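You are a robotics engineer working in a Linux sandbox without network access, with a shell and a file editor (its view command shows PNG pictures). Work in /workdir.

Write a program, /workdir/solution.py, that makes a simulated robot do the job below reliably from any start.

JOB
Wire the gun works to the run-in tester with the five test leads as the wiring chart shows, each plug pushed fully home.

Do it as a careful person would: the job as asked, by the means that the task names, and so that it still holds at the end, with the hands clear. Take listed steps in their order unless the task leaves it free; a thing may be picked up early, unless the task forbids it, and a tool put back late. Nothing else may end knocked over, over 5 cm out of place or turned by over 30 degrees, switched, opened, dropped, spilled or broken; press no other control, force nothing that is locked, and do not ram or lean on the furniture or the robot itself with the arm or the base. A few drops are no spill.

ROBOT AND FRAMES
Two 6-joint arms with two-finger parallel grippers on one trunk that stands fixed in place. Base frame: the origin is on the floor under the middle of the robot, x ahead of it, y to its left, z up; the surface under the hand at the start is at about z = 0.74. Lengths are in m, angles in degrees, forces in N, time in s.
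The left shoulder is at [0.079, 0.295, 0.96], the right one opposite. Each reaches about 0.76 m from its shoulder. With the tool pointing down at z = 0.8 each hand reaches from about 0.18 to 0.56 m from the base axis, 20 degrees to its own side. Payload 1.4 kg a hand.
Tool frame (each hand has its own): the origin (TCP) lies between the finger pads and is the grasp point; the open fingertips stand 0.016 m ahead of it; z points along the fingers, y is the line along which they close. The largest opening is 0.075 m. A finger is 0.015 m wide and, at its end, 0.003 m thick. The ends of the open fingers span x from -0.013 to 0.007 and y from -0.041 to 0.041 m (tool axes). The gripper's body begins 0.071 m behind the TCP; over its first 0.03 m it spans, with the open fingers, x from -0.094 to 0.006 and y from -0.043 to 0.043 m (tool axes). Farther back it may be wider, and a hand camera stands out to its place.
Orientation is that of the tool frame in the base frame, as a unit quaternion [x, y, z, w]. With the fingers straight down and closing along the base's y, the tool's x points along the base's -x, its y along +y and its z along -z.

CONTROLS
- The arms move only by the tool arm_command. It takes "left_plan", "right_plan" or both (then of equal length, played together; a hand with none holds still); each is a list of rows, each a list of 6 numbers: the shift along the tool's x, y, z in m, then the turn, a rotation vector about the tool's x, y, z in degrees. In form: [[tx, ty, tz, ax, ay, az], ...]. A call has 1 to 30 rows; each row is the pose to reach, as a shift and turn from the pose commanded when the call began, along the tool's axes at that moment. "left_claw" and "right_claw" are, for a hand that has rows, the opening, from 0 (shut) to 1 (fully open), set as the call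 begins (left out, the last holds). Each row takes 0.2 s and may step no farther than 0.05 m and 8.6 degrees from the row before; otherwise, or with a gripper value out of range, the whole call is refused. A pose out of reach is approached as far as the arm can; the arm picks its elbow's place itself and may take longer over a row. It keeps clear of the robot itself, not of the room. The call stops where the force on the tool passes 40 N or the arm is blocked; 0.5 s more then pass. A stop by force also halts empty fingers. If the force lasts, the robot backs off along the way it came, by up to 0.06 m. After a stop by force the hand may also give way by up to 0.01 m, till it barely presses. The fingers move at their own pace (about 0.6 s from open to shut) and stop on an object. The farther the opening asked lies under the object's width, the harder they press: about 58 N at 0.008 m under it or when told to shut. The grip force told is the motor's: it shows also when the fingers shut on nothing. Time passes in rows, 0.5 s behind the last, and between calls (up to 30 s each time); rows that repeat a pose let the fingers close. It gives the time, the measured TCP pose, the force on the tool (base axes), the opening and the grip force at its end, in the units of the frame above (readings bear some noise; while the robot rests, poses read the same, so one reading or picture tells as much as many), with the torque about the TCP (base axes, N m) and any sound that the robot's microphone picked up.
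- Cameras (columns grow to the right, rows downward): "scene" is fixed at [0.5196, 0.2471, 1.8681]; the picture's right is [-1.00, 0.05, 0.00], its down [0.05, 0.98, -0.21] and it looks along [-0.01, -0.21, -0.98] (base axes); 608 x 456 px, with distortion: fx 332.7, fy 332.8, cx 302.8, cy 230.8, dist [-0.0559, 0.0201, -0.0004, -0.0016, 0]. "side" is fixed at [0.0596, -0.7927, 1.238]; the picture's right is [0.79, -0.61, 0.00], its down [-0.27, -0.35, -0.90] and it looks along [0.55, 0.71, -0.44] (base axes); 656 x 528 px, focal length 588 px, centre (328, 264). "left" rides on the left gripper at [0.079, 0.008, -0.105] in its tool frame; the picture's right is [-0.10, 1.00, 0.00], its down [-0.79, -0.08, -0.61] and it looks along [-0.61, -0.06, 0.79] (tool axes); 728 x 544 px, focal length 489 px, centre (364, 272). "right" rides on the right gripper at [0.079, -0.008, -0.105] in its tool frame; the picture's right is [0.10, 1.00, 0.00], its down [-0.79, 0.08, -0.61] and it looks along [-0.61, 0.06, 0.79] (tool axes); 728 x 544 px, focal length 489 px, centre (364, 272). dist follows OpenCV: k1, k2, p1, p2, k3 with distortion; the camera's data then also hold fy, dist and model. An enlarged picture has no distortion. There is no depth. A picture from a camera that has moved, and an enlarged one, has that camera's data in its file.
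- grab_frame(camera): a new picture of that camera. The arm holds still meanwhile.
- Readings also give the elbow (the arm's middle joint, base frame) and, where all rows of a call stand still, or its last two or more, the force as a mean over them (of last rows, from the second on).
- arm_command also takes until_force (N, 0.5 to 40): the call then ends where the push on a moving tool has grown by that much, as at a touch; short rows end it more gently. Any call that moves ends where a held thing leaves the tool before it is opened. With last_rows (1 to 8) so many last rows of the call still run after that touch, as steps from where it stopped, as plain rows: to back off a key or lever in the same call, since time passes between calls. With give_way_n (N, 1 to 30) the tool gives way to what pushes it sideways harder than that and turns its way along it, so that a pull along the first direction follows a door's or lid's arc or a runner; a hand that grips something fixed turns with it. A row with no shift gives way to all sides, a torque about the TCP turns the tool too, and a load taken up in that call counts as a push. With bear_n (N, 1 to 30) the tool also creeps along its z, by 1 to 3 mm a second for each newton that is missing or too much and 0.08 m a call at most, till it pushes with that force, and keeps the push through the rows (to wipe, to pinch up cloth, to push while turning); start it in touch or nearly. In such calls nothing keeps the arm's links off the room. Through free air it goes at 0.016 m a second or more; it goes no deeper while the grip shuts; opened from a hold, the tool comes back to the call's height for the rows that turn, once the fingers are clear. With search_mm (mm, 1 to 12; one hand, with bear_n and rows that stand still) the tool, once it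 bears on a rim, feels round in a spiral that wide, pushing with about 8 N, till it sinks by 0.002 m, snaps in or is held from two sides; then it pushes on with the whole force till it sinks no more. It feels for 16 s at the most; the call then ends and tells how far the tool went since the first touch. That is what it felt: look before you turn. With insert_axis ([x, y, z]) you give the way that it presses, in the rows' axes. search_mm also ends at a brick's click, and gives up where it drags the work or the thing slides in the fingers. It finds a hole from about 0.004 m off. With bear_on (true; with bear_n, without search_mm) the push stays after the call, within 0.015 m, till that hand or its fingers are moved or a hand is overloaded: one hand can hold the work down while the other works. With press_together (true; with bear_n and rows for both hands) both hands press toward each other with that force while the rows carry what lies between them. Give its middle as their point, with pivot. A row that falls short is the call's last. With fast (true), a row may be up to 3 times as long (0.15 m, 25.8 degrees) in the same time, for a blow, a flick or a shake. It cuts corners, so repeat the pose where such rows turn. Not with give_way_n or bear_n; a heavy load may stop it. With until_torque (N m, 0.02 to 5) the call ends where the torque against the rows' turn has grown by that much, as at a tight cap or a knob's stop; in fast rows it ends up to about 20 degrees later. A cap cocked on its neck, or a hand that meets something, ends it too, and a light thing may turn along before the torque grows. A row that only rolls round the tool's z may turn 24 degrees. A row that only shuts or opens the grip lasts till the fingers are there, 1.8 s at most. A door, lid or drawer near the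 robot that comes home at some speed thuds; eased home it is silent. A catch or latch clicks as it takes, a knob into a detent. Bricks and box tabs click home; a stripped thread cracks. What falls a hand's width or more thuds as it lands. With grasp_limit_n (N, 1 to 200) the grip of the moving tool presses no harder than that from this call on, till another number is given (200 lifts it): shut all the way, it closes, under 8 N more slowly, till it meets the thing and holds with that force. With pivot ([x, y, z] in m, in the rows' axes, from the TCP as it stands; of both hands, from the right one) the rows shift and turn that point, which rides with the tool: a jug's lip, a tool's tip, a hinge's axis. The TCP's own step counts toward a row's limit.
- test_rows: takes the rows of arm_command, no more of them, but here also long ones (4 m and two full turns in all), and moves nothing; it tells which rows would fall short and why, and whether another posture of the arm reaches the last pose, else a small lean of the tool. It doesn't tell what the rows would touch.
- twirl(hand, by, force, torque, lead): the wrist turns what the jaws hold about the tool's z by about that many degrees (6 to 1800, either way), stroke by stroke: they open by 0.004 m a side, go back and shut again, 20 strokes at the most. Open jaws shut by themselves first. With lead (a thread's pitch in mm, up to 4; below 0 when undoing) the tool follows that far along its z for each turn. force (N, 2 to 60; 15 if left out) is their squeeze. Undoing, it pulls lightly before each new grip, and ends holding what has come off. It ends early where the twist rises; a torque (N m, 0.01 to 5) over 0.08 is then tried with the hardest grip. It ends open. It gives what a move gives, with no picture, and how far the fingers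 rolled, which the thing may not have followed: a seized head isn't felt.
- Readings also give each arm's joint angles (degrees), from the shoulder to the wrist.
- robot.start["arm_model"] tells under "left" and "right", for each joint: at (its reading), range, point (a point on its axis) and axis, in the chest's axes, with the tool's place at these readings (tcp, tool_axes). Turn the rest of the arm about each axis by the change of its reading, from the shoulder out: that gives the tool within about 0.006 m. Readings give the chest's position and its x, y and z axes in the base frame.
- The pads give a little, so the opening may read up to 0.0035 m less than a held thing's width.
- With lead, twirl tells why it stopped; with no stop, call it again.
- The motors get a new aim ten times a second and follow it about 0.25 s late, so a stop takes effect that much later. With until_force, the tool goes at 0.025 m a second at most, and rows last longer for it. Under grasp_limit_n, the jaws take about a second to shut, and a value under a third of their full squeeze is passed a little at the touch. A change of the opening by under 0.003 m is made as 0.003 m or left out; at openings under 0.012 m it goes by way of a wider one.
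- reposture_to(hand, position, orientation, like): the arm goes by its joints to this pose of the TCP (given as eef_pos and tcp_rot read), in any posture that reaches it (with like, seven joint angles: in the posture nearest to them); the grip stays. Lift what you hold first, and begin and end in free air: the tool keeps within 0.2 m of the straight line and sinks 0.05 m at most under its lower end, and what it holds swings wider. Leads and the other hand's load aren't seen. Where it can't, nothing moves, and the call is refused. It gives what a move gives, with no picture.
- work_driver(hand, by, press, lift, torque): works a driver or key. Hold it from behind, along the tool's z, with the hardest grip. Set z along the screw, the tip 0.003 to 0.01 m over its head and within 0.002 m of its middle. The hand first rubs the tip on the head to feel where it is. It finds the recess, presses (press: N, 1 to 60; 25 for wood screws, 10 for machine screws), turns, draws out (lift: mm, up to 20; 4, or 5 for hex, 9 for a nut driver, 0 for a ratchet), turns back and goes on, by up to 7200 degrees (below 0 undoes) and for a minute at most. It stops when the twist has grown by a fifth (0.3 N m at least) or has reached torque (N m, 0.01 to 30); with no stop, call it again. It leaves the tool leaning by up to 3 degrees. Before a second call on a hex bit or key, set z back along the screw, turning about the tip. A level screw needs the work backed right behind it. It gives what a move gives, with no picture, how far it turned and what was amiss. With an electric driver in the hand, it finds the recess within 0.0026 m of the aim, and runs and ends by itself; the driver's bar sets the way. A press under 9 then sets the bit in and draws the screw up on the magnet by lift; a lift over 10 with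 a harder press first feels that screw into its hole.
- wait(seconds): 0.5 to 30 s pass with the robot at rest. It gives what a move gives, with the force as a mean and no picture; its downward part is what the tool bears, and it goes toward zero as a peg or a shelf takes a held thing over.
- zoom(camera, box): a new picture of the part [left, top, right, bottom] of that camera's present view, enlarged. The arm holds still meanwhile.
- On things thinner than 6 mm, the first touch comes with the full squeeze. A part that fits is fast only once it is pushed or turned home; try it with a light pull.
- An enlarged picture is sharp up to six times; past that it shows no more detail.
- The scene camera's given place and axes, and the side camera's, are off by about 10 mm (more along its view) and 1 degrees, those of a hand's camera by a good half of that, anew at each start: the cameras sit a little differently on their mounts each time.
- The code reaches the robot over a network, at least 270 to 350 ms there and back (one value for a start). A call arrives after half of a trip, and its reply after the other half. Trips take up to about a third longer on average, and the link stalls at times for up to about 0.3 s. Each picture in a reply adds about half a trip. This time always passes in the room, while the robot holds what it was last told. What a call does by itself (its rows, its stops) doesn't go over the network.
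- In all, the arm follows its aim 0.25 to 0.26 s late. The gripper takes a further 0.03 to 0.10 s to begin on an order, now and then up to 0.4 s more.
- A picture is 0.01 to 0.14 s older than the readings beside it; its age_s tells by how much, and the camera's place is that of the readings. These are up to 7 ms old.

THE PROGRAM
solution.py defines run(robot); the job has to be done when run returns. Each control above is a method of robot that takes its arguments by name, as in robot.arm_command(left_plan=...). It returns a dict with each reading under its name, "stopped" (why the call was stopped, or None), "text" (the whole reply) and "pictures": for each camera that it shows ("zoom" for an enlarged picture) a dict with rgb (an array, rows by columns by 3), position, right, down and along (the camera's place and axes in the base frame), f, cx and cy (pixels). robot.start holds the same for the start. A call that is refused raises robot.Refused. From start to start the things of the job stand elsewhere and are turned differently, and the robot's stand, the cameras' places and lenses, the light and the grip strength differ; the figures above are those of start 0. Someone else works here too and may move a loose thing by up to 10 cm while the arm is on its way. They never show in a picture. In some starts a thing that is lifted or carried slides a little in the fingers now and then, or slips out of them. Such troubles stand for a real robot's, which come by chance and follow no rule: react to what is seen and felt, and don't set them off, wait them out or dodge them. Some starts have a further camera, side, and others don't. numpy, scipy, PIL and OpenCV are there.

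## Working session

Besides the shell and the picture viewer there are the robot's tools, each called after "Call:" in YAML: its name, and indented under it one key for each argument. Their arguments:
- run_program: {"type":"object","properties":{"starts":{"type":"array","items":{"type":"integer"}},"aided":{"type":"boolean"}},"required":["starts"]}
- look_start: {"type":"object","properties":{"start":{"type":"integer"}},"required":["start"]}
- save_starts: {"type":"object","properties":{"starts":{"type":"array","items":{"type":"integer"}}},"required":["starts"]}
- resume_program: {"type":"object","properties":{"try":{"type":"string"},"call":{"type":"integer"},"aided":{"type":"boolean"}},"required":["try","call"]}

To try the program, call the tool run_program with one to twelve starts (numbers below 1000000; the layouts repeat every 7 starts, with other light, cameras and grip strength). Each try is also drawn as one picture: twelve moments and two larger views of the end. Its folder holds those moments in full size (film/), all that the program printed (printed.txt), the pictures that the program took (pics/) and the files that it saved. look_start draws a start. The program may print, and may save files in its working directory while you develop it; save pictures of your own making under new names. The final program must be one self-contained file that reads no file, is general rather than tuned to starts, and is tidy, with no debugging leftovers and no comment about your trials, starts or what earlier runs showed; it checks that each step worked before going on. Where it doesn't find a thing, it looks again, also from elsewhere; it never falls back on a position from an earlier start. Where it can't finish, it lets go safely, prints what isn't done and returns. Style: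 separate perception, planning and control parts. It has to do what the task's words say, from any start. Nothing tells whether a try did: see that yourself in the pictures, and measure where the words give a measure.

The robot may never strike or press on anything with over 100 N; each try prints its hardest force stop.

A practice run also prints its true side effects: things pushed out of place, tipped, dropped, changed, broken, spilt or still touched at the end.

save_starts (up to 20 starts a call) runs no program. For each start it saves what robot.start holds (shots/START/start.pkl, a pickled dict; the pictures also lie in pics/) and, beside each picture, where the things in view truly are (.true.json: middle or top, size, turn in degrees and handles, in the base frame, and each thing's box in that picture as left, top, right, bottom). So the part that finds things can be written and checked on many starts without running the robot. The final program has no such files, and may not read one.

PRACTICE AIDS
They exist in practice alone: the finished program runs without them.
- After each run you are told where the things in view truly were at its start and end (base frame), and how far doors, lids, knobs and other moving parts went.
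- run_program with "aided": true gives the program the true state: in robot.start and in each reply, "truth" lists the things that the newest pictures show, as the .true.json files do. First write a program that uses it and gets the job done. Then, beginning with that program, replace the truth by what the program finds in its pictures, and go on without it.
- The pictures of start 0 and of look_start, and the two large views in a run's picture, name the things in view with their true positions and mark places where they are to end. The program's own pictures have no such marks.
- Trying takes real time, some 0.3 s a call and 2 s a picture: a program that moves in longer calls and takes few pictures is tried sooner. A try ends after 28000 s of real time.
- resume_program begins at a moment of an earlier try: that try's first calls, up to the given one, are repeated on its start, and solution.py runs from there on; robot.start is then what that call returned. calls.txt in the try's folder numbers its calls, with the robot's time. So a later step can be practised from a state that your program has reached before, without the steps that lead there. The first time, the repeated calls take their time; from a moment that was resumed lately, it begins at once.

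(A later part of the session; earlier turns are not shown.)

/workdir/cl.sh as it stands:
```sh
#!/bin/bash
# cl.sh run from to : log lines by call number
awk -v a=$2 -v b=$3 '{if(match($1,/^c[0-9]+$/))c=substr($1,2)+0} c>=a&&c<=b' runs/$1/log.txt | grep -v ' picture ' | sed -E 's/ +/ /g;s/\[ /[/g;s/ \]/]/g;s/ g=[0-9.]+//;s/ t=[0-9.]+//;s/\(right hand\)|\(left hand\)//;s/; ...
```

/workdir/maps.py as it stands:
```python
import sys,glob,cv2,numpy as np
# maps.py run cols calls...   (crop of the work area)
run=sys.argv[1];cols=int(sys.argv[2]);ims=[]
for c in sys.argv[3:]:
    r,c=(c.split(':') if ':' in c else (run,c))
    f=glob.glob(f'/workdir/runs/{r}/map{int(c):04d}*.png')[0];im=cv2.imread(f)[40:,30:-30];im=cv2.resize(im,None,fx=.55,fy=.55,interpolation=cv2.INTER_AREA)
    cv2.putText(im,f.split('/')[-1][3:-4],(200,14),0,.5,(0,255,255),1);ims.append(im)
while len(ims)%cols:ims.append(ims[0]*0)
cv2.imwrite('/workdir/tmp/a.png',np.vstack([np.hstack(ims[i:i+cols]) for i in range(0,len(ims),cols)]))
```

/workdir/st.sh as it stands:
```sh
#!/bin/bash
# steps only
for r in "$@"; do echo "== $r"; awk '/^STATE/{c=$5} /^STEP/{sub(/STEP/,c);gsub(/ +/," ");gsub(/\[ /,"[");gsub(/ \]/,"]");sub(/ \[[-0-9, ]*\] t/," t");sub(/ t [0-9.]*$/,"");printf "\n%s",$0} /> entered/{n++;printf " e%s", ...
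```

```bash
cd /workdir; ./st.sh 032_start107 | cut -c1-170
```

```text
== 032_start107

80 drag brown R [.35 -.32] 150 r3 -> [.39 -0.1]
95 IN brown R [.39 -.11] 79 gun P8 e12. P15! g1.
143 drag brown R [.38 -.44] -151 r3 -> [.35 -.06] < R hand is held back.>
163 drag brown R [.38 -.44] -152 r3 -> [.35 -.06] < R hand is held back.>
194 pull brown R [.40 -.42] -157 r3 -> [.54 -.46] < brown lead gone.>
220 pull brown R [.42 -.41] -166 r3 -> [.56 -.46]
255 pull brown R [.40 -.22] 134 r33 -> [.36 -.12]
278 IN brown R [.57 -.49] -39 tester < R stopped.>
323 pull brown R [.40 -.29] 166 r33 -> [.32 -0.2] < brown lead gone.>
349 pull brown R [.41 -.25] 64 f22 -> [.32 -.16]
383 pull brown R [.38 -.29] 171 r22 -> [.26 -.24] <LATER the brown lead would not go into the tester.>
418 drag blue L [.38 .30] 167 r3 -> [.39 .06]
435 IN blue L [.38 .06] -104 tester P8! P15! g1.1
473 drag blue L [.41 .35] 177 r3 -> [.35 .04]
498 IN blue L [.35 .10] -117 gun P8 e10.7 P15! g0.5
545 drag red R [.39 -.35] -152 r12 -> [.49 -.52]
563 IN red R [.49 -.52] -101 gun P8 e11. P15! g0.5
599 drag red R [.43 -.52] -130 r3 -> [.35 -.08]
615 IN red R [.36 -.12] 107 tester P8 e13. P15! g0.5
667 pull green L [.41 .23] -164 r33 -> [.44 .38] < green lead gone.>
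692 pull green L [.60 .34] 152 r33 -> [0.3 .28]
726 pull green L [.48 .29] 60 f3 -> [.48 .44]
749 drag green L [.21 .25] -153 r-8 -> [.35 .08]
765 IN green L [.35 .08] -99 tester P8 e10.7 P15! g1.1
820 pull green L [.39 .24] 147 r22 -> [.32 0.3]
844 IN green L [.39 .23] -28 gun P8 e11.4 P15! g1.
895 drag yellow L [.36 .44] 145 r3 -> [.33 0.1]
911 IN yellow L [.31 .10] -114 tester P8 e12.4 P15! g0.8
948 IN yellow L [.38 .49] 66 gun P8 e10.5 P15! g1.2 g0.1 g-0.2 g0.2 g0. g0.1 g0.1 g0.1 g0.2 g0.2
1025 pull brown R [.26 -.05] 75 f12 -> [.38 -.24]
1058 pull brown R [.33 -.26] -143 r3 -> [.26 0.1]
1109 pull brown R [.22 .05] -143 r-8 -> [0.4 -.14] < brown lead gone.>
1151 pull brown R [.23 .06] -168 r3 -> [0.4 -.12]
1201 pull brown R [.21 -.05] 164 f12 -> [0.4 -0.3] < R stopped.>
1245 pull brown R [.21 .00] 179 r-8 -> [.38 -.28]
1295 pull brown R [.33 -.25] 137 r3 -> [0.3 -.16]
1336 pull brown L [.24 -.17] 102 r22 -> [.26 -.06]
1370 pull brown R [.24 -.07] -142 r3 -> [.38 -.28] <LATER the brown lead would not go into the tester.> g0.2 g0. g0. g0.1 g0.2 g0. g0.2 g0.2 g0. P0 P0 P0!
1467 IN brown R [.26 -.45] -89 gun P8 e12.9 P15! g0.7 <LATER no plug of the brown lead can be taken.> g0.1 g0.1 g0.1 g-0. g0.3 g-0. g0.1 g0.2 g-0.1 <LATER no plug of the 
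1661 IN brown R [.26 -.43] -75 gun
KeyboardInterrupt
```

```bash
cd /workdir; W=200 ./cl.sh 032_start107 143 153; python3 maps.py 032_start107 3 143 194 255 278 323 383 418 1025 1109 1295 1370 1467
```

```text
STATE s143 at call 143
STEP drag brown right [.380 -.440] -151 True 3 -> [0.35 -0.06] [179, 153, 134, 123, 108, 102, 106] t 240.8
 c144 r n=14 [.395 -0.434 .814] [28.9 2.8 -0.5] e=[2.6 -0.4 4.2 -0.4 -0.2 0.] F=[0.6 0.1 0.7] gap=.049 
 c146 r n=3 [.393 -.434 .781] [25.3 2.9 -0.4] e=[2.4 1.1 2.6 -0.3 -0.2 0.4] F=[4.9 -1.2 0.1] gap=.027 
 > zoom 0.86 [-1.3 0.6 -9.3 3.8 -6.2 3.1]
 c148 r n=3 [.394 -.435 .755] [27.3 2.8 -0.] e=[0.4 -0.8 4.3 -0.4 0. -0.1] F=[-0.8 0.2 2.2] gap=.027 
 c149 r n=3 [.394 -.435 .754] [27.4 2.8 -0.] e=[-0.5 -2.1 12.4 -0.5 0.2 -0.3] F=[-1.7 1.1 7.5] gap=.027 
 c150 r n=3 [.394 -.435 .753] [27.5 2.8 -0.] e=[-0.9 -3.1 18.1 -0.6 0.3 -0.5] F=[-3.4 0.2 9.4] gap=.027 
 c151 r n=3 [.394 -.435 .755] [27.4 2.6 -0.1] e=[-0.3 -0.6 1.5 -0.1 0.1 -0.1] F=[-0.6 0.5 0.9] gap=.027 
PRINT Trying again, as the right hand is held back.
 c152 r n=2 [.394 -.435 .755] [27.4 2.6 -0.1] e=[-0.3 -0.6 1.5 -0.1 0.1 -0.1] F=[-1.5 0.2 1.3] gap=.027 
 c153 r n=4 [.377 -0.436 .793] [27.5 2.8 -0.2] e=[3. -0.1 -1.4 0.1 -0.3 0.] F=[2.6 -0.2 -1.] gap=.027 
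```

View /workdir/tmp/a.png

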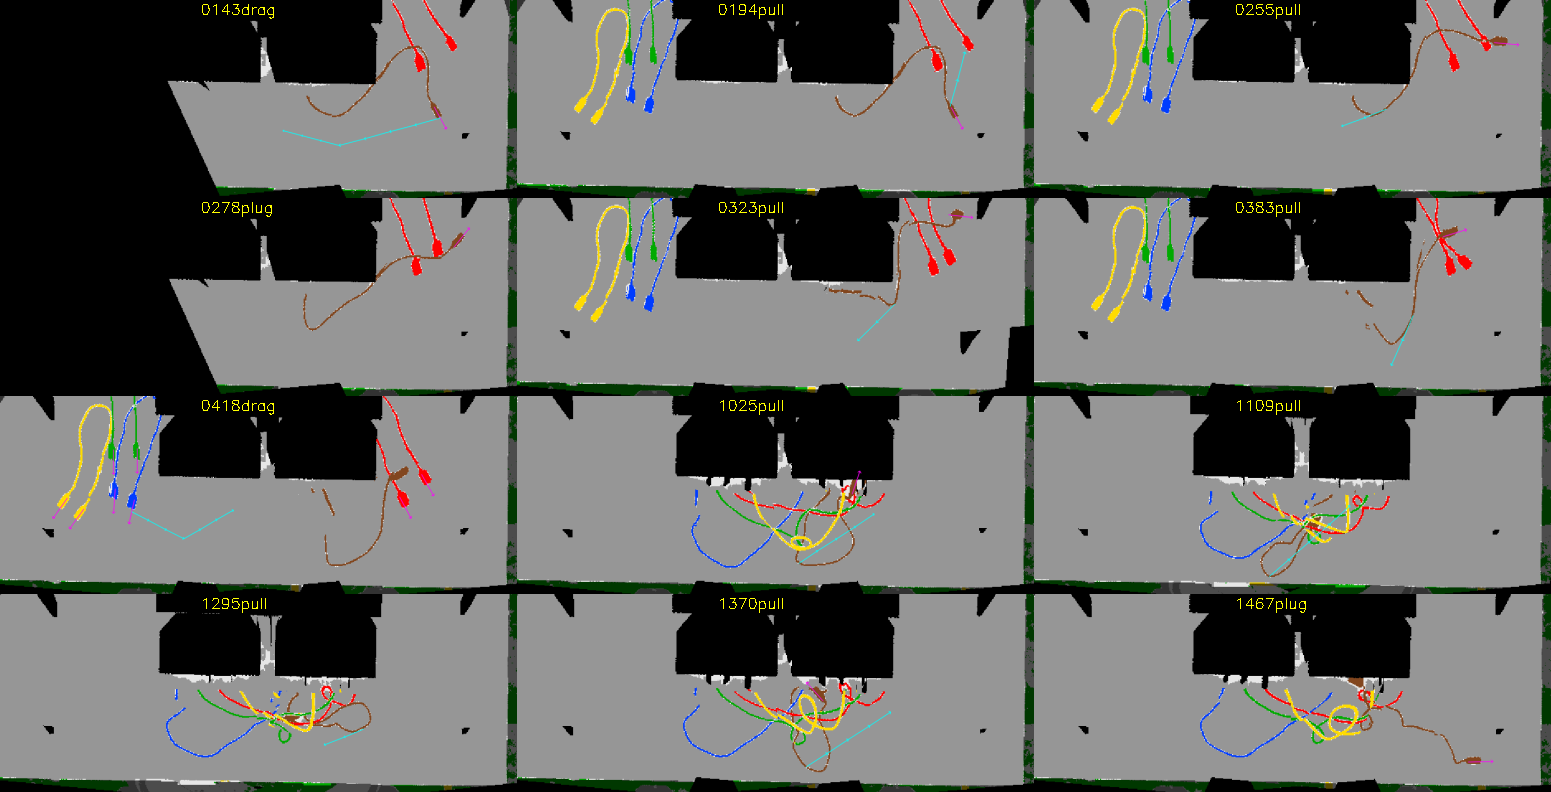

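```bash
cd /workdir; ./st.sh 032_start108 | cut -c1-150 | head -32;  ./st.sh 032_start112 | cut -c1-150
```

```text
== 032_start108

80 drag brown R [.39 -.30] -177 r22 -> [.39 -.06]
95 IN brown R [.39 -.06] 92 gun P8 e11.6 P15! g1.1
131 drag brown R [.22 -.40] -158 r3 -> [.33 -.08]
146 IN brown R [.33 -.07] 101 tester P8 e10.8 P15! g-0.2
193 drag blue L [.39 .32] 165 r12 -> [.39 .02]
208 IN blue L [.39 .02] -92 tester P8 e13.8 P15! g0.9
244 drag blue L [.40 .36] 173 r3 -> [.37 -.02]
259 IN blue L [.38 -.02] -64 gun P8 e11.6 P15! g0.9
306 drag green L [.50 .36] -178 r3 -> [.37 .06]
332 drag green L [.37 .05] -105 r3 -> [.39 -.02]
347 IN green L [.40 -.01] -83 tester P8 e10.9 P15! g1.3
388 drag green L [.47 .46] 147 r3 -> [.35 .06]
406 IN green L [.36 .06] -75 gun P8 < green plug unseen.>
461 pull green R [.38 -.17] 170 r22 -> [0.3 -.22] < green lead gone.>
503 pull green R [.36 -.16] 163 r12 -> [.26 -.18] < green lead would not follow.>
556 pull green L [.27 -.10] 127 r3 -> [.28 0.2] < green lead would not follow.>
599 pull green L [.34 -.12] 145 r22 -> [0.3 0.1] < green lead gone.>
633 pull green L [.33 -.11] 145 r12 -> [.28 0.1] < green lead gone.>
667 pull green L [.29 -.11] 140 r12 -> [.26 .12] < green lead would not follow.>
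710 pull green L [.32 -.10] 144 r12 -> [.28 .12] < green lead gone.> <LATER the green lead would not go into the gun.>
736 drag red R [.48 -.46] -153 r3 -> [.39 -.24]
763 drag red R [.36 -.23] 147 r12 -> [.45 -.48]
778 IN red R [.43 -.47] -118 gun P8 e11.9 P15! g0.7
814 IN red R [.50 -.56] -90 tester P8 e0.9 P8 e10. P15! g0.8
895 drag yellow L [.44 .49] 153 r3 -> [.31 0.2]
920 IN yellow L [.46 .54] 114 tester P8 e9.9 P15! g0.8
992 pull yellow R [.23 .11] 154 r3 -> [.38 -0.1] <LATER no plug of the yellow lead can be taken.> g0.1 g0.1 g0.2 g-0.5 g-0. g0. g0. g0.2
1068 pull green L [.28 -.11] 126 r12 -> [.26 .26] < green lead would not follow.>
1110 pull green R [.34 -.12] 146 r3 -> [.26 -.16] < green lead gone.>
1152 pull green L [.26 -.08] 122 r3 -> [.26 .28] < green lead would not follow.>
== 032_start112

84 drag blue L [.36 .26] -166 r12 -> [.39 .06]
102 IN blue L [.39 .08] -97 tester P8 e11.7 P15! g0.9
138 drag blue L [.29 .32] -159 r3 -> [.39 0.1]
153 IN blue L [.39 .09] -96 gun P8 e11.7 P15! g0.
200 drag brown R [.36 -.29] 180 r12 -> [.37 -.08]
215 IN brown R [.37 -.08] 102 gun P8! P15! g1.2
257 drag brown R [.33 -.34] 158 r3 -> [.35 -.08]
272 IN brown R [.35 -.07] 100 tester P8 e10.3 P15! g0.6
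319 drag green L [.43 .31] -179 r3 -> [.35 .06] < L hand is held back.>
338 drag green L [.43 .31] -179 r3 -> [.37 .04] < green plug has moved out of reach.>
352 drag green L [.44 .29] 174 r33 -> [.41 .56]
369 IN green L [.40 .55] 101 tester P8 e10.7 P15! g0.3
420 pull green L [.34 .22] 146 r3 -> [.26 -.08]
454 pull green L [.31 .20] 144 r3 -> [.26 -.08]
478 drag green L [.25 .10] 114 r3 -> [.41 .02]
503 drag green R [.41 .04] 89 f3 -> [.33 0.1]
520 IN green R [.33 .10] 103 gun P8 e11.6 P15! g0.9
567 drag red R [.37 -.38] 174 r3 -> [.35 -.16]
593 drag red R [.36 -.43] 176 r3 -> [.53 -.34]
618 drag red R [.34 -.18] 139 r3 -> [.43 -.46]
633 IN red R [.42 -.45] -83 gun P8! P15! g0.8
667 drag red R [.35 -.35] 143 r3 -> [.27 -.16]
682 IN red R [.26 -.16] 113 tester P8 e10.3 P15! g0.6
729 drag yellow L [.45 .46] -177 r3 -> [.27 .16]
744 IN yellow L [.41 .23] -86 tester P8! P15! g-0.4
806 pull yellow L [.26 .07] 168 r3 -> [.36 -.04]
856 pull yellow L [.21 -.01] -158 f22 -> [.38 .18]
907 pull yellow R [.24 .12] -151 r3 -> [0.4 -0.1] < R hand is held back.>
954 pull yellow L [.28 .10] 157 r3 -> [.38 -.06]
1006 pull yellow L [.23 .00] -140 f3 -> [.36 .16] < L stopped.>
1049 pull yellow L [.26 .03] -176 r3 -> [.36 .12]
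1099 pull yellow L [.29 .10] 154 r12 -> [.38 -.02] < yellow lead gone.> <LATER no plug of the yellow lead can be taken.> g0.2 g0.3 g0. g0.1 g-0.4 g0. 
1170 pull yellow L [.28 .11] 167 r3 -> [.38 -.04] < yellow lead gone.> <LATER no plug of the yellow lead can be taken.> g0.2 g0.3 g0.1 g0.1 g-0.3 g0. 
1278 IN yellow L [.26 .52] 65 tester P8! P15! g-0.6
1341 pull yellow L [.26 .09] 164 r3 -> [.36 -.04]
1391 pull yellow L [.21 -.00] -160 f22 -> [.38 .18]
1442 pull yellow R [.24 .12] -163 r3 -> [0.4 -0.1] < R hand is held back.>
1495 pull yellow L [.21 -.04] -161 f12 -> [.36 0.2] < yellow lead gone.>
1540 pull yellow L [.23 -.03] -153 f3 -> [.36 .16]
KeyboardInterrupt
```

```bash
cd /workdir; wc -l src/*.py; df -h . | tail -1; cat src/k_job.py
```

```text
   223 src/a_geometry.py
   249 src/b_panels.py
   171 src/c_plugs.py
    88 src/d_calib.py
   201 src/e_bench.py
    99 src/f_chart.py
   244 src/g_plan.py
   205 src/h_arm.py
   109 src/i_survey.py
   293 src/j_skills.py
   248 src/k_job.py
  2130 total
/dev/vda        252G   29G   54G  35% /


# =============================================================================
# Control: the job
# =============================================================================

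MOST_STEPS = 9              # for one plug at a go
MOST_FREEINGS = 3
MOST_ROUNDS = 6
HOME_GAP = 0.001
PINCH_GAP = 0.0014          # what a lead behind a plug leaves at the least
SOCKET_VIEWS = ((0, 15), (25, 25), (-25, 25))       # heading from the arm's bearing, tilt


class Job:
    def __init__(self, arms, bench):
        self.arms, self.bench = arms, bench
        self.active = None
        self.tried, self.pinches = [], []
        self.goes = dict.fromkeys(bench.wiring, 0)

    def use(self, arm):
        """Parks the other arm, so that this one has the bench to itself."""
        if self.active not in (None, arm):
            park(self.active)
        self.active = arm
        return arm

    def look_round(self, poses=SCAN_POSES):
        """Scans, one by one, the halves of the bench that have not been seen since something moved."""
        for arm in sorted(self.arms.values(), key=lambda arm: arm is not self.active):
            if (arm.hand, poses) not in self.bench.scanned:
                scan(self.use(arm), self.bench, poses)
                yield

    def glance(self, plug):
        """Looks at a plug that the active hand has just laid down."""
        arm, middle = self.active, apply(plug, PLUG_MIDDLE)
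        bearing = arm.kinematics.bearing(middle)
        for heading, distance in product((np.clip(bearing, -30, 30), bearing), (0.28, 0.24)):
            target = arm.viewpoint(middle, tool_rotation(heading, 0), distance, 170)
            if arm.kinematics.reaches(target):
                arm.travel(target, opening=FULL_OPENING)
                self.bench.absorb(arm.look())
                return

    @contextmanager
    def handling(self, arm, colour):
        """A piece of work on a lead, which leaves things tidy where it goes wrong."""
        handling = Handling(self.use(arm), self.bench, colour)
        try:
            yield handling
        except Setback as setback:
            print(f"Trying again, as {setback}.")
            self.bench.forget()
            handling.give_up()

    def is_new(self, step, place, most=2):
        """Whether this kind of step is still worth a try at this place."""
        return sum(kind == step and np.linalg.norm(place[:2, 3] - at[:2, 3]) < 0.014 for kind, at in self.tried) < most

    def plug_in(self, colour, arm, plug, kind):
        self.tried.append(("plug in", plug))
        with self.handling(arm, colour) as handling:
            handling.take(plug, PLUGGING_GRIP)
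            self.bench.forget()
            gap = measure_gap(arm, self.bench, colour, kind) if handling.plug_in(kind) else None
            if gap is None or gap > HOME_GAP:
                self.make_sure(colour, kind)

    def drag(self, colour, arm, plug, grip, poses):
        self.tried.append(("drag", plug))
        with self.handling(arm, colour) as handling:
            handling.take(plug, grip)
            self.bench.forget()
            handling.drag(poses)
            handling.check_hold()
            self.glance(handling.put_down())

    def pull(self, colour, arm, stretch, grip, poses):
        self.tried.append(("pull", stretch))
        with self.handling(arm, colour) as handling:
            handling.pinch(stretch, grip)
            self.bench.forget()
            handling.drag(poses)
            handling.put_down()

    def inspect(self, colour, kind):
        """How far a plug stands out from its socket; None where no view shows it there."""
        arm = self.use(next(arm for hand, arm in self.arms.items() if OWN_PANEL[hand] == kind))
        middle = apply(self.bench.socket(colour, kind), PLUG_MIDDLE)
        for heading, tilt in SOCKET_VIEWS:
            rotation = tool_rotation(np.clip(arm.kinematics.bearing(middle), -30, 30) + heading, tilt)
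            target = arm.viewpoint(middle, rotation, 0.22, 150)
            if arm.kinematics.reaches(target):
                arm.travel(target, opening=FULL_OPENING)
                gap = measure_gap(arm, self.bench, colour, kind)
                if gap is not None:
                    return gap
        return None

    def make_sure(self, colour, kind):
        """Looks whether a plug is fully home, and pushes it again if it stands out."""
        for pushes_left in (2, 1, 0):
            gap = self.inspect(colour, kind)
            if gap is None:
                self.bench.seated.discard((colour, kind))
                self.bench.forget()
                return False
            if gap < HOME_GAP or not pushes_left:
                return gap < HOME_GAP
            if pushes_left == 1 and gap > PINCH_GAP and self.free_pinched_lead(colour, kind):
                return False
            with self.handling(able_arms(self.arms.values(), self.bench.socket(colour, kind))[0], colour) as handling:
                handling.press_home(handling.take_in_socket(kind, gap))

    def free_pinched_lead(self, colour, kind):
        """Takes out a plug that has another lead caught behind it, and moves that; tells whether it has."""
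        bench = self.bench
        bench.forget()
        bench.absorb(self.active.look())
        other = bench.lead_under(colour, kind)
        if other is None or self.pinches.count((colour, kind)) > 1:
            return False
        print(f"The {colour} plug pinches the {other} lead against the {kind}.")
        self.pinches.append((colour, kind))
        self.unplug(colour, kind)
        if (other, kind) in bench.seated:
            self.unplug(other, kind)
        elif not bench.anchors(other):
            self.disentangle(other)
        return True

    def advance(self, colour, kind):
        """Takes the next step toward a socket, looking round as far as it takes to find one."""
        bench, arms = self.bench, list(self.arms.values())
        socket = bench.socket(colour, kind)
        takers = able_arms(arms, socket)
        for _ in chain([None], self.look_round(), self.look_round(SEARCH_POSES)):
            plugs = [plug for _, plug in bench.loose_plugs(colour)]
            if plan := plan_plugging(bench, colour, [plug for plug in plugs if self.is_new("plug in", plug)], takers):
                return self.plug_in(colour, *plan, kind)
            draggable = [plug for plug in plugs if self.is_new("drag", plug) and bench.scanned]
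            if plan := plan_drag(bench, colour, draggable, arms, takers, socket[:3, 3]):
                return self.drag(colour, *plan)
            if plugs and len(bench.scanned) > 1:
                break
        if not self.pull_on(colour, [*plugs, None]):
            raise Unfinished(f"no plug of the {colour} lead can be taken")

    def pull_on(self, colour, plugs):
        """Draws the first of these plugs that allows it into the open by its lead; tells whether one did."""
        for plug in plugs:
            stretches = [place for place in self.bench.free_stretches(colour, plug) if self.is_new("pull", place[0], 1)]
            if plan := plan_pull(self.bench, colour, plug, stretches, self.arms.values()):
                self.pull(colour, *plan)
                return True
        return False

    def disentangle(self, colour):
        """Frees a loose lead that lies over a fixture or has a plug that cannot be taken."""
        bench, arms = self.bench, list(self.arms.values())
        for _ in range(MOST_FREEINGS):
            list(self.look_round())
            plugs = [plug for _, plug in bench.loose_plugs(colour)]
            stuck = stuck_plugs(bench, colour, plugs, arms)
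            draped = any(bench.runs_onto_fixture(colour, plug) for plug in plugs)
            if len(plugs) == 2 and not stuck and not draped:
                return
            if draped or not self.pull_on(colour, stuck):
                free = [plug for plug in plugs if not any(plug is other for other in stuck)]
                plan = plan_drawing_out(bench, colour, free, arms)
                if plan is None:
                    return
                self.drag(colour, *plan)

    def unplug(self, colour, kind):
        """Takes a plug out of its socket again and lays it on the bench."""
        list(self.look_round())
        if plan := plan_unplugging(self.bench, colour, kind, self.arms.values()):
            with self.handling(plan[0], colour) as handling:
                self.bench.forget()
                handling.unplug(kind, plan[1])

    def connect(self, colour):
        """Plugs in both ends of a lead."""
        self.goes[colour] += 1
        for kind in self.bench.panels if self.goes[colour] % 3 == 0 else []:
            if (colour, kind) in self.bench.seated:         # the lead may be too tangled to reach
                self.unplug(colour, kind)
        if not self.bench.anchors(colour):
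            self.disentangle(colour)
        while self.bench.open_ends(colour):
            kind = first_end(self.bench, colour)
            for _ in range(MOST_STEPS):
                self.advance(colour, kind)
                if (colour, kind) in self.bench.seated:
                    break
            else:
                raise Unfinished(f"the {colour} lead would not go into the {kind}")

    def connect_all(self):
        """Gives each lead with an open end one go."""
        bench = self.bench
        waiting = [colour for colour in bench.wiring if bench.open_ends(colour)]
        while waiting:
            begun = [colour for colour in waiting if bench.anchors(colour)]
            if not begun:
                list(self.look_round())
            colour = choose_lead(bench, begun or waiting)
            waiting.remove(colour)
            try:
                self.connect(colour)
            except Unfinished as reason:
                print(f"Left for later, as {reason}.")

    def wire(self):
        """Works and checks in rounds; gives the (colour, panel) of the plugs that are not home."""
        bench = self.bench
        undone = ends = [(colour, kind) for kind in bench.panels for colour in
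                         sorted(bench.wiring, key=lambda colour: bench.wiring[colour][kind])]
        for _ in range(MOST_ROUNDS):
            self.tried.clear()
            try:
                self.connect_all()
                undone = [end for end in ends if not (end in bench.seated and self.make_sure(*end))]
            except Setback as setback:
                print(f"Beginning anew, as {setback}.")
                bench.forget()
                self.active.withdraw()
            if not undone:
                break
        return undone


def run(robot):
    arms = {hand: Arm(robot, hand) for hand in HANDS}
    try:
        panels, labels = survey(arms)
        job = Job(arms, Bench(panels, read_chart(arms, panels, labels)))
        for colour, kind in job.wire():
            print(f"Not done: the {colour} lead is not plugged fully home in the {kind}.")
    except (Setback, Unfinished, robot.Refused) as reason:
        print(f"Not done: the wiring was broken off, as {reason}.")
    for arm in arms.values():
        with suppress(Setback, robot.Refused):
            arm.withdraw()
            park(arm)
```

```bash
cd /workdir; cat src/j_skills.py
```

```text
# =============================================================================
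# Control: handling a plug
# =============================================================================

FLAT_GAPS = (0.0105, 0.0145)        # the fingers' opening on a plug's sides
EDGE_GAPS = (0.0105, 0.0190)        # and on one that lies rolled onto an edge
FIRST_PUSH = 8.0
PUSHES = (15.0, 18.0, 21.0, HARDEST_PUSH)
SNAG_FORCES = (14.0, 22.0)          # the second is for postures where friction alone passes the first
MOST_TIP = 18.0
PIN_TIP = pose(PIN_LENGTH * X)
AIM_OFFSETS = ((0, 0), (0, 0), (0, 0.0015), (0.0015, 0), (-0.0015, 0), (0, -0.0015))


def note(*words):
    pass


def sight_plug(arm, bench, colour, plug):
    """The lying plug's pose from a new look, which shows whether it is still there."""
    middle = apply(plug, PLUG_MIDDLE)
    places = bench.places(PLUG_RADIUS)
    row, column = np.rint((middle[:2] - PLACES[0, 0]) / CELL).astype(int)
    nearby = places[max(row - 35, 0):row + 36, max(column - 35, 0):column + 36]
    fits = [(match + 0.04 * (seen[:3, 0] @ plug[:3, 0] - 1), seen)
            for match, seen in find_plugs(bench.screen(arm.look()), colour, nearby, (0, 11, 22))]
    for _, seen in distinct_plugs(fits, 0.5):
        if np.linalg.norm(apply(seen, PLUG_MIDDLE) - middle) < 0.025:
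            return seen
    raise Setback(f"the {colour} plug is no longer where it was")


def zoom_on_plug(arm, colour, guesses, doubt):
    """A plug's pose, close to one of the guesses, from an enlarged picture."""
    camera = View(arm.frame, arm.pose @ arm.model.mount, 1.0)
    extent = np.ptp(camera.project(PLUG_BODY, guesses[0]), axis=0).max()
    view = arm.look(apply(guesses[0], PLUG_MIDDLE), max(1.35 * extent + 70, 170))
    evidence = plug_evidence(view, colour)
    seen, agreeing = max((fit_plug([view], colour, guess, doubt) for guess in guesses),
                         key=lambda fit: fit[1] + plug_match(view, evidence, fit[0]))
    note("zoom", round(agreeing, 2), pose_error(inverse(guesses[0]) @ seen, np.eye(4)))
    if agreeing < 0.22:
        raise Setback(f"the {colour} plug cannot be made out")
    return seen


def locate_socket(arm, bench, colour, kind):
    """A socket's pose as the hand's camera sees it now; None where its panel cannot be made out."""
    known, view, fits = bench.panels[kind], arm.look(), []
    for y, z in product((0.0, -0.004, 0.004), repeat=2):
        fits.append(fit_panel(view, kind, known @ pose([0, y, z]), 0.004, 0.02))
        if fits[-1][1] > 110:
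            break
    panel, agreeing = max(fits, key=lambda fit: fit[1])
    note("panel", agreeing, pose_error(panel, known))
    return panel @ inverse(known) @ bench.socket(colour, kind) if agreeing > 45 else None


def measure_gap(arm, bench, colour, kind):
    """How far a plug stands out from its socket; None where the camera sees no plug there."""
    socket = locate_socket(arm, bench, colour, kind)
    if socket is None:
        socket = bench.socket(colour, kind)
    return plug_gap(arm.look(apply(socket, PLUG_MIDDLE), 200), colour, socket)


class Handling:
    """One hand's work on one plug.

    While the plug is held, `hold` is its pose in the tool's frame, leaving out its `roll` about the pin.
    """

    def __init__(self, arm, bench, colour):
        self.arm, self.bench, self.colour = arm, bench, colour
        self.hold = self.origin = None
        self.roll, self.carried = 0.0, False

    @property
    def plug(self):
        return self.arm.pose @ self.hold

    def tool(self, plug):
        """The tool's pose that has the held plug at this pose."""
        return plug @ inverse(self.hold)

    def holds_plug(self):
        least, most = EDGE_GAPS if abs(self.roll) > 15 else FLAT_GAPS
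        return least < self.arm.gap < most

    def check_hold(self):
        if not self.holds_plug():
            raise Setback(f"the {self.colour} plug is not properly between the fingers")

    def take(self, plug, grip):
        """Comes down on a lying plug, looking again on the way, and shuts the fingers on it."""
        arm = self.arm
        arm.travel(shifted(grip.on(plug), HOVER * Z), opening=0.05)
        plug = sight_plug(arm, self.bench, self.colour, plug)
        if not can_take(self.bench, arm, plug, grip, 0.002):
            raise Setback(f"the {self.colour} plug has moved out of reach")
        arm.move(shifted(grip.on(plug), 0.025 * Z), opening=GRASP_OPENING)
        plug = zoom_on_plug(arm, self.colour, [rolled(plug, roll) for roll in (0, 22, -22, 45)],
                            (0.004, 0.004, 0.002, 0.15, 0.03, 0.05))
        arm.steer(shifted(grip.on(plug), 0.007 * Z))
        arm.settle(grip.on(plug), 0.0022)
        if grip is PLUGGING_GRIP:
            plug = zoom_on_plug(arm, self.colour, [plug], (0.002, 0.002, 0.001, 0.1, 0.02, 0.03))
            arm.settle(grip.on(plug), 0.0028)
        self.origin = level(plug)
        self.grasp(plug, grip)

    def pinch(self, stretch, grip):
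        """Comes down on a stretch of the lead and shuts the fingers on it, their tips on the bench."""
        arm = self.arm
        arm.travel(shifted(stretch @ grip.tool, HOVER * Z), opening=0.05)
        self.bench.forget()
        self.bench.absorb(arm.look())
        points = PLACES[self.bench.lead(self.colour)]
        seen = lead_stretch(points, apply(stretch, PLUG_MIDDLE)[:2], self.bench.height) if len(points) else None
        if seen is None:
            raise Setback(f"the {self.colour} lead is no longer where it was")
        stretch = shifted(stretch, apply(seen, PLUG_MIDDLE) - apply(stretch, PLUG_MIDDLE))
        arm.move(shifted(stretch @ grip.tool, 0.02 * Z), opening=0.022)
        arm.steer(shifted(stretch @ grip.tool, 0.005 * Z))
        arm.steer(shifted(stretch @ grip.tool, -0.003 * Z))
        arm.set_fingers(0.0)
        self.hold, self.origin = inverse(grip.tool), stretch

    def grasp(self, plug, grip):
        """Shuts the fingers, which centre the plug and, unless they meet its edges, square it."""
        self.arm.set_fingers(0.0)
        off = pose_error(inverse(self.arm.pose @ inverse(grip.tool)) @ plug, np.eye(4))
        note("grasp", off)
        self.hold = inverse(grip.tool) @ small_pose(off * [1, 0, 1, 0, grip is PLUGGING_GRIP, 0])
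        self.roll = np.degrees(off[3])
        self.check_hold()

    def drag(self, poses):
        """Lifts the plug a little and draws it through these poses, unless its lead gets caught."""
        arm = self.arm
        lifted = shifted(arm.pose, DRAG_RISE * Z)
        arm.move(lifted)
        for force in SNAG_FORCES:
            with suppress(Setback):
                return arm.move(*map(self.tool, poses), speed=0.2, until_force=force)
            if np.linalg.norm(pose_error(arm.pose, lifted)[:3]) > 0.025:
                break
        raise Setback(f"the {self.colour} lead would not follow")

    def put_down(self):
        """Lays the plug on the bench below and leaves it there."""
        lying = level(self.plug)
        lying[2, 3] = self.origin[2, 3] + 0.001
        self.arm.move(self.tool(shifted(lying, 0.015 * Z)))
        self.arm.steer(self.tool(lying))
        self.arm.settle(self.tool(lying), 0.003, 1)
        self.let_go(HOVER * Z)
        return lying

    def let_go(self, way):
        self.hold = None
        self.arm.set_fingers(GRASP_OPENING)
        self.arm.move(shifted(self.arm.pose, way))

    def plug_in(self, kind):
        """Carries the plug round to its socket, guides the pin in and pushes it home."""
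        arm = self.arm
        home, _ = plugging_pose(arm, self.bench.socket(self.colour, kind))
        self.measure_hold()
        self.carried = True
        arm.travel(self.tool(shifted(home @ pose(-0.06 * X), 0.012 * Z)))
        self.check_hold()
        arm.move(self.tool(shifted(home @ pose(-0.036 * X), 0.006 * Z)))
        home = self.measure_home(kind, home)
        for offset in AIM_OFFSETS:
            self.approach(home, 0.015)
            self.check_hold()
            home = self.measure_home(kind, home)
            self.measure_hold((0, -24, 24, -38, 38))
            if self.enter(kind, shifted(home, [0, *offset])):
                self.bench.seated.add((self.colour, kind))
                return self.press_home(home)
        raise Setback(f"the {self.colour} plug would not go into the {kind}")

    def measure_hold(self, tips=(0,)):
        """Looks how the plug sits in the fingers, where it may have tipped by these angles."""
        rolls, roll_doubt = ((0.0,), 0.01) if self.arm.gap < FLAT_GAPS[1] else ((self.roll, 25, 45, -25), 0.1)
        guesses = [rolled(pitched(self.plug, tip, PLUGGING_GRIP.tool[:3, 3]), roll) for tip in tips for roll in rolls]
        seen = zoom_on_plug(self.arm, self.colour, guesses, (0.001, 0.0005, 0.001, roll_doubt, 0.02, 0.01))
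        if seen[:3, 0] @ self.plug[:3, 0] < np.cos(np.radians(MOST_TIP)):
            raise Setback(f"the {self.colour} plug has tipped in the fingers")
        self.roll = np.degrees(pose_error(inverse(self.plug) @ seen, np.eye(4))[3])
        self.hold = inverse(self.arm.pose) @ rolled(seen, -self.roll)

    def measure_home(self, kind, home):
        """The plug's place in its socket, corrected by what the hand's camera sees now."""
        socket = locate_socket(self.arm, self.bench, self.colour, kind)
        return home if socket is None else pose(socket[:3, 3], home[:3, :3])

    def tip_error(self, home):
        """Where the pin's tip is from the socket's mouth, and how it is turned."""
        return pose_error(self.plug @ PIN_TIP, home)

    def approach(self, home, distance):
        """Steps to this distance from the socket; gives how far aside the tip then is.

        The tip keeps to the camera's line of sight, along which a wrong distance does no harm.
        """
        axis, sight = home[:3, 0], home[:3, 3] - (self.arm.pose @ self.arm.model.mount)[:3, 3]
        sight /= sight @ axis
        self.arm.steer(self.tool(shifted(home, -distance * (sight if distance > 0 else axis)) @ inverse(PIN_TIP)))
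        error = self.tip_error(home)[:3]
        note("tip", self.tip_error(home))
        return np.linalg.norm(error - (error @ axis) * sight)

    def enter(self, kind, home):
        """Puts the pin into its socket and tries it with a light push; True where it went in.

        The joints stick in very short steps, so a poor approach is begun again, not corrected.
        """
        arm, axis = self.arm, home[:3, 0]
        for runs_left in (3, 2, 1, 0):
            self.approach(home, 0.009)
            if self.approach(home, 0.003) < 0.0013 or not runs_left:
                break
            self.approach(home, 0.022)
            self.approach(home, 0.015)
        self.approach(home, -0.003)
        arm.sounds = ""
        self.press(home, FIRST_PUSH, 0.008)
        if "snap" in arm.sounds:
            return True
        self.check_hold()
        self.measure_hold()
        error = self.tip_error(self.measure_home(kind, home))
        note("entered", error)
        if error[:3] @ axis > 0.003:
            return True
        arm.move(shifted(arm.pose, -0.022 * axis))
        return False

    def press(self, home, force, advance=0.0):
        self.arm.press(apply(self.hold, PIN_LENGTH / 2 * X), home[:3, 0], force, advance)
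        note("pressed", force, self.arm.sounds, self.tip_error(home))

    def press_home(self, home):
        """Pushes firmly, then harder until the plug has snapped in, and lets go; tells whether it has."""
        self.origin = None
        self.press(home, PUSHES[0], 0.003)
        for force in PUSHES[1:]:
            if "snap" not in self.arm.sounds:
                self.press(home, force)
        self.let_go(0.05 * Z - 0.025 * home[:3, 0])
        return "snap" in self.arm.sounds

    def take_in_socket(self, kind, gap):
        """Takes hold of a plug that sits in its socket with this gap; gives its pose when home."""
        arm = self.arm
        home, _ = plugging_pose(arm, self.bench.socket(self.colour, kind))
        arm.travel(shifted(home @ pose(-(gap + 0.02) * X) @ PLUGGING_GRIP.tool, 0.035 * Z), opening=GRASP_OPENING)
        home = self.measure_home(kind, home)
        plug = home @ pose(-gap * X)
        arm.steer(shifted(plug @ PLUGGING_GRIP.tool, 0.012 * Z - 0.008 * X))
        arm.settle(plug @ PLUGGING_GRIP.tool, 0.002)
        self.grasp(rolled(plug, 45), PLUGGING_GRIP)
        arm.sounds = ""
        return home

    def unplug(self, kind, place):
        """Pulls a plug straight out of its socket and lays it down at a place."""
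        home = self.take_in_socket(kind, 0.0)
        for _ in range(6):
            self.press(home, 0.0, -0.012)
            if self.tip_error(home)[:3] @ home[:3, 0] < 0.0:
                self.bench.seated.discard((self.colour, kind))
                self.origin, self.carried = place, True
                return self.give_up()
        raise Setback(f"the {self.colour} plug would not come out of the {kind}")

    def give_up(self):
        """Lays down a plug that is still held, a carried one where it was taken from."""
        arm = self.arm
        held = self.hold is not None and self.origin is not None
        with suppress(Setback):
            if held and self.carried and arm.gap > FLAT_GAPS[0]:
                arm.move(self.tool(self.plug @ pose(-0.03 * X)))
                arm.travel(self.tool(shifted(self.origin, DRAG_RISE * Z)))
                return self.put_down()
            if held and not self.carried and self.plug[2, 3] > self.origin[2, 3] + 0.008:
                return self.put_down()
        self.let_go(0.04 * Z - (0.02 * X if self.carried or self.origin is None else 0.0))
```

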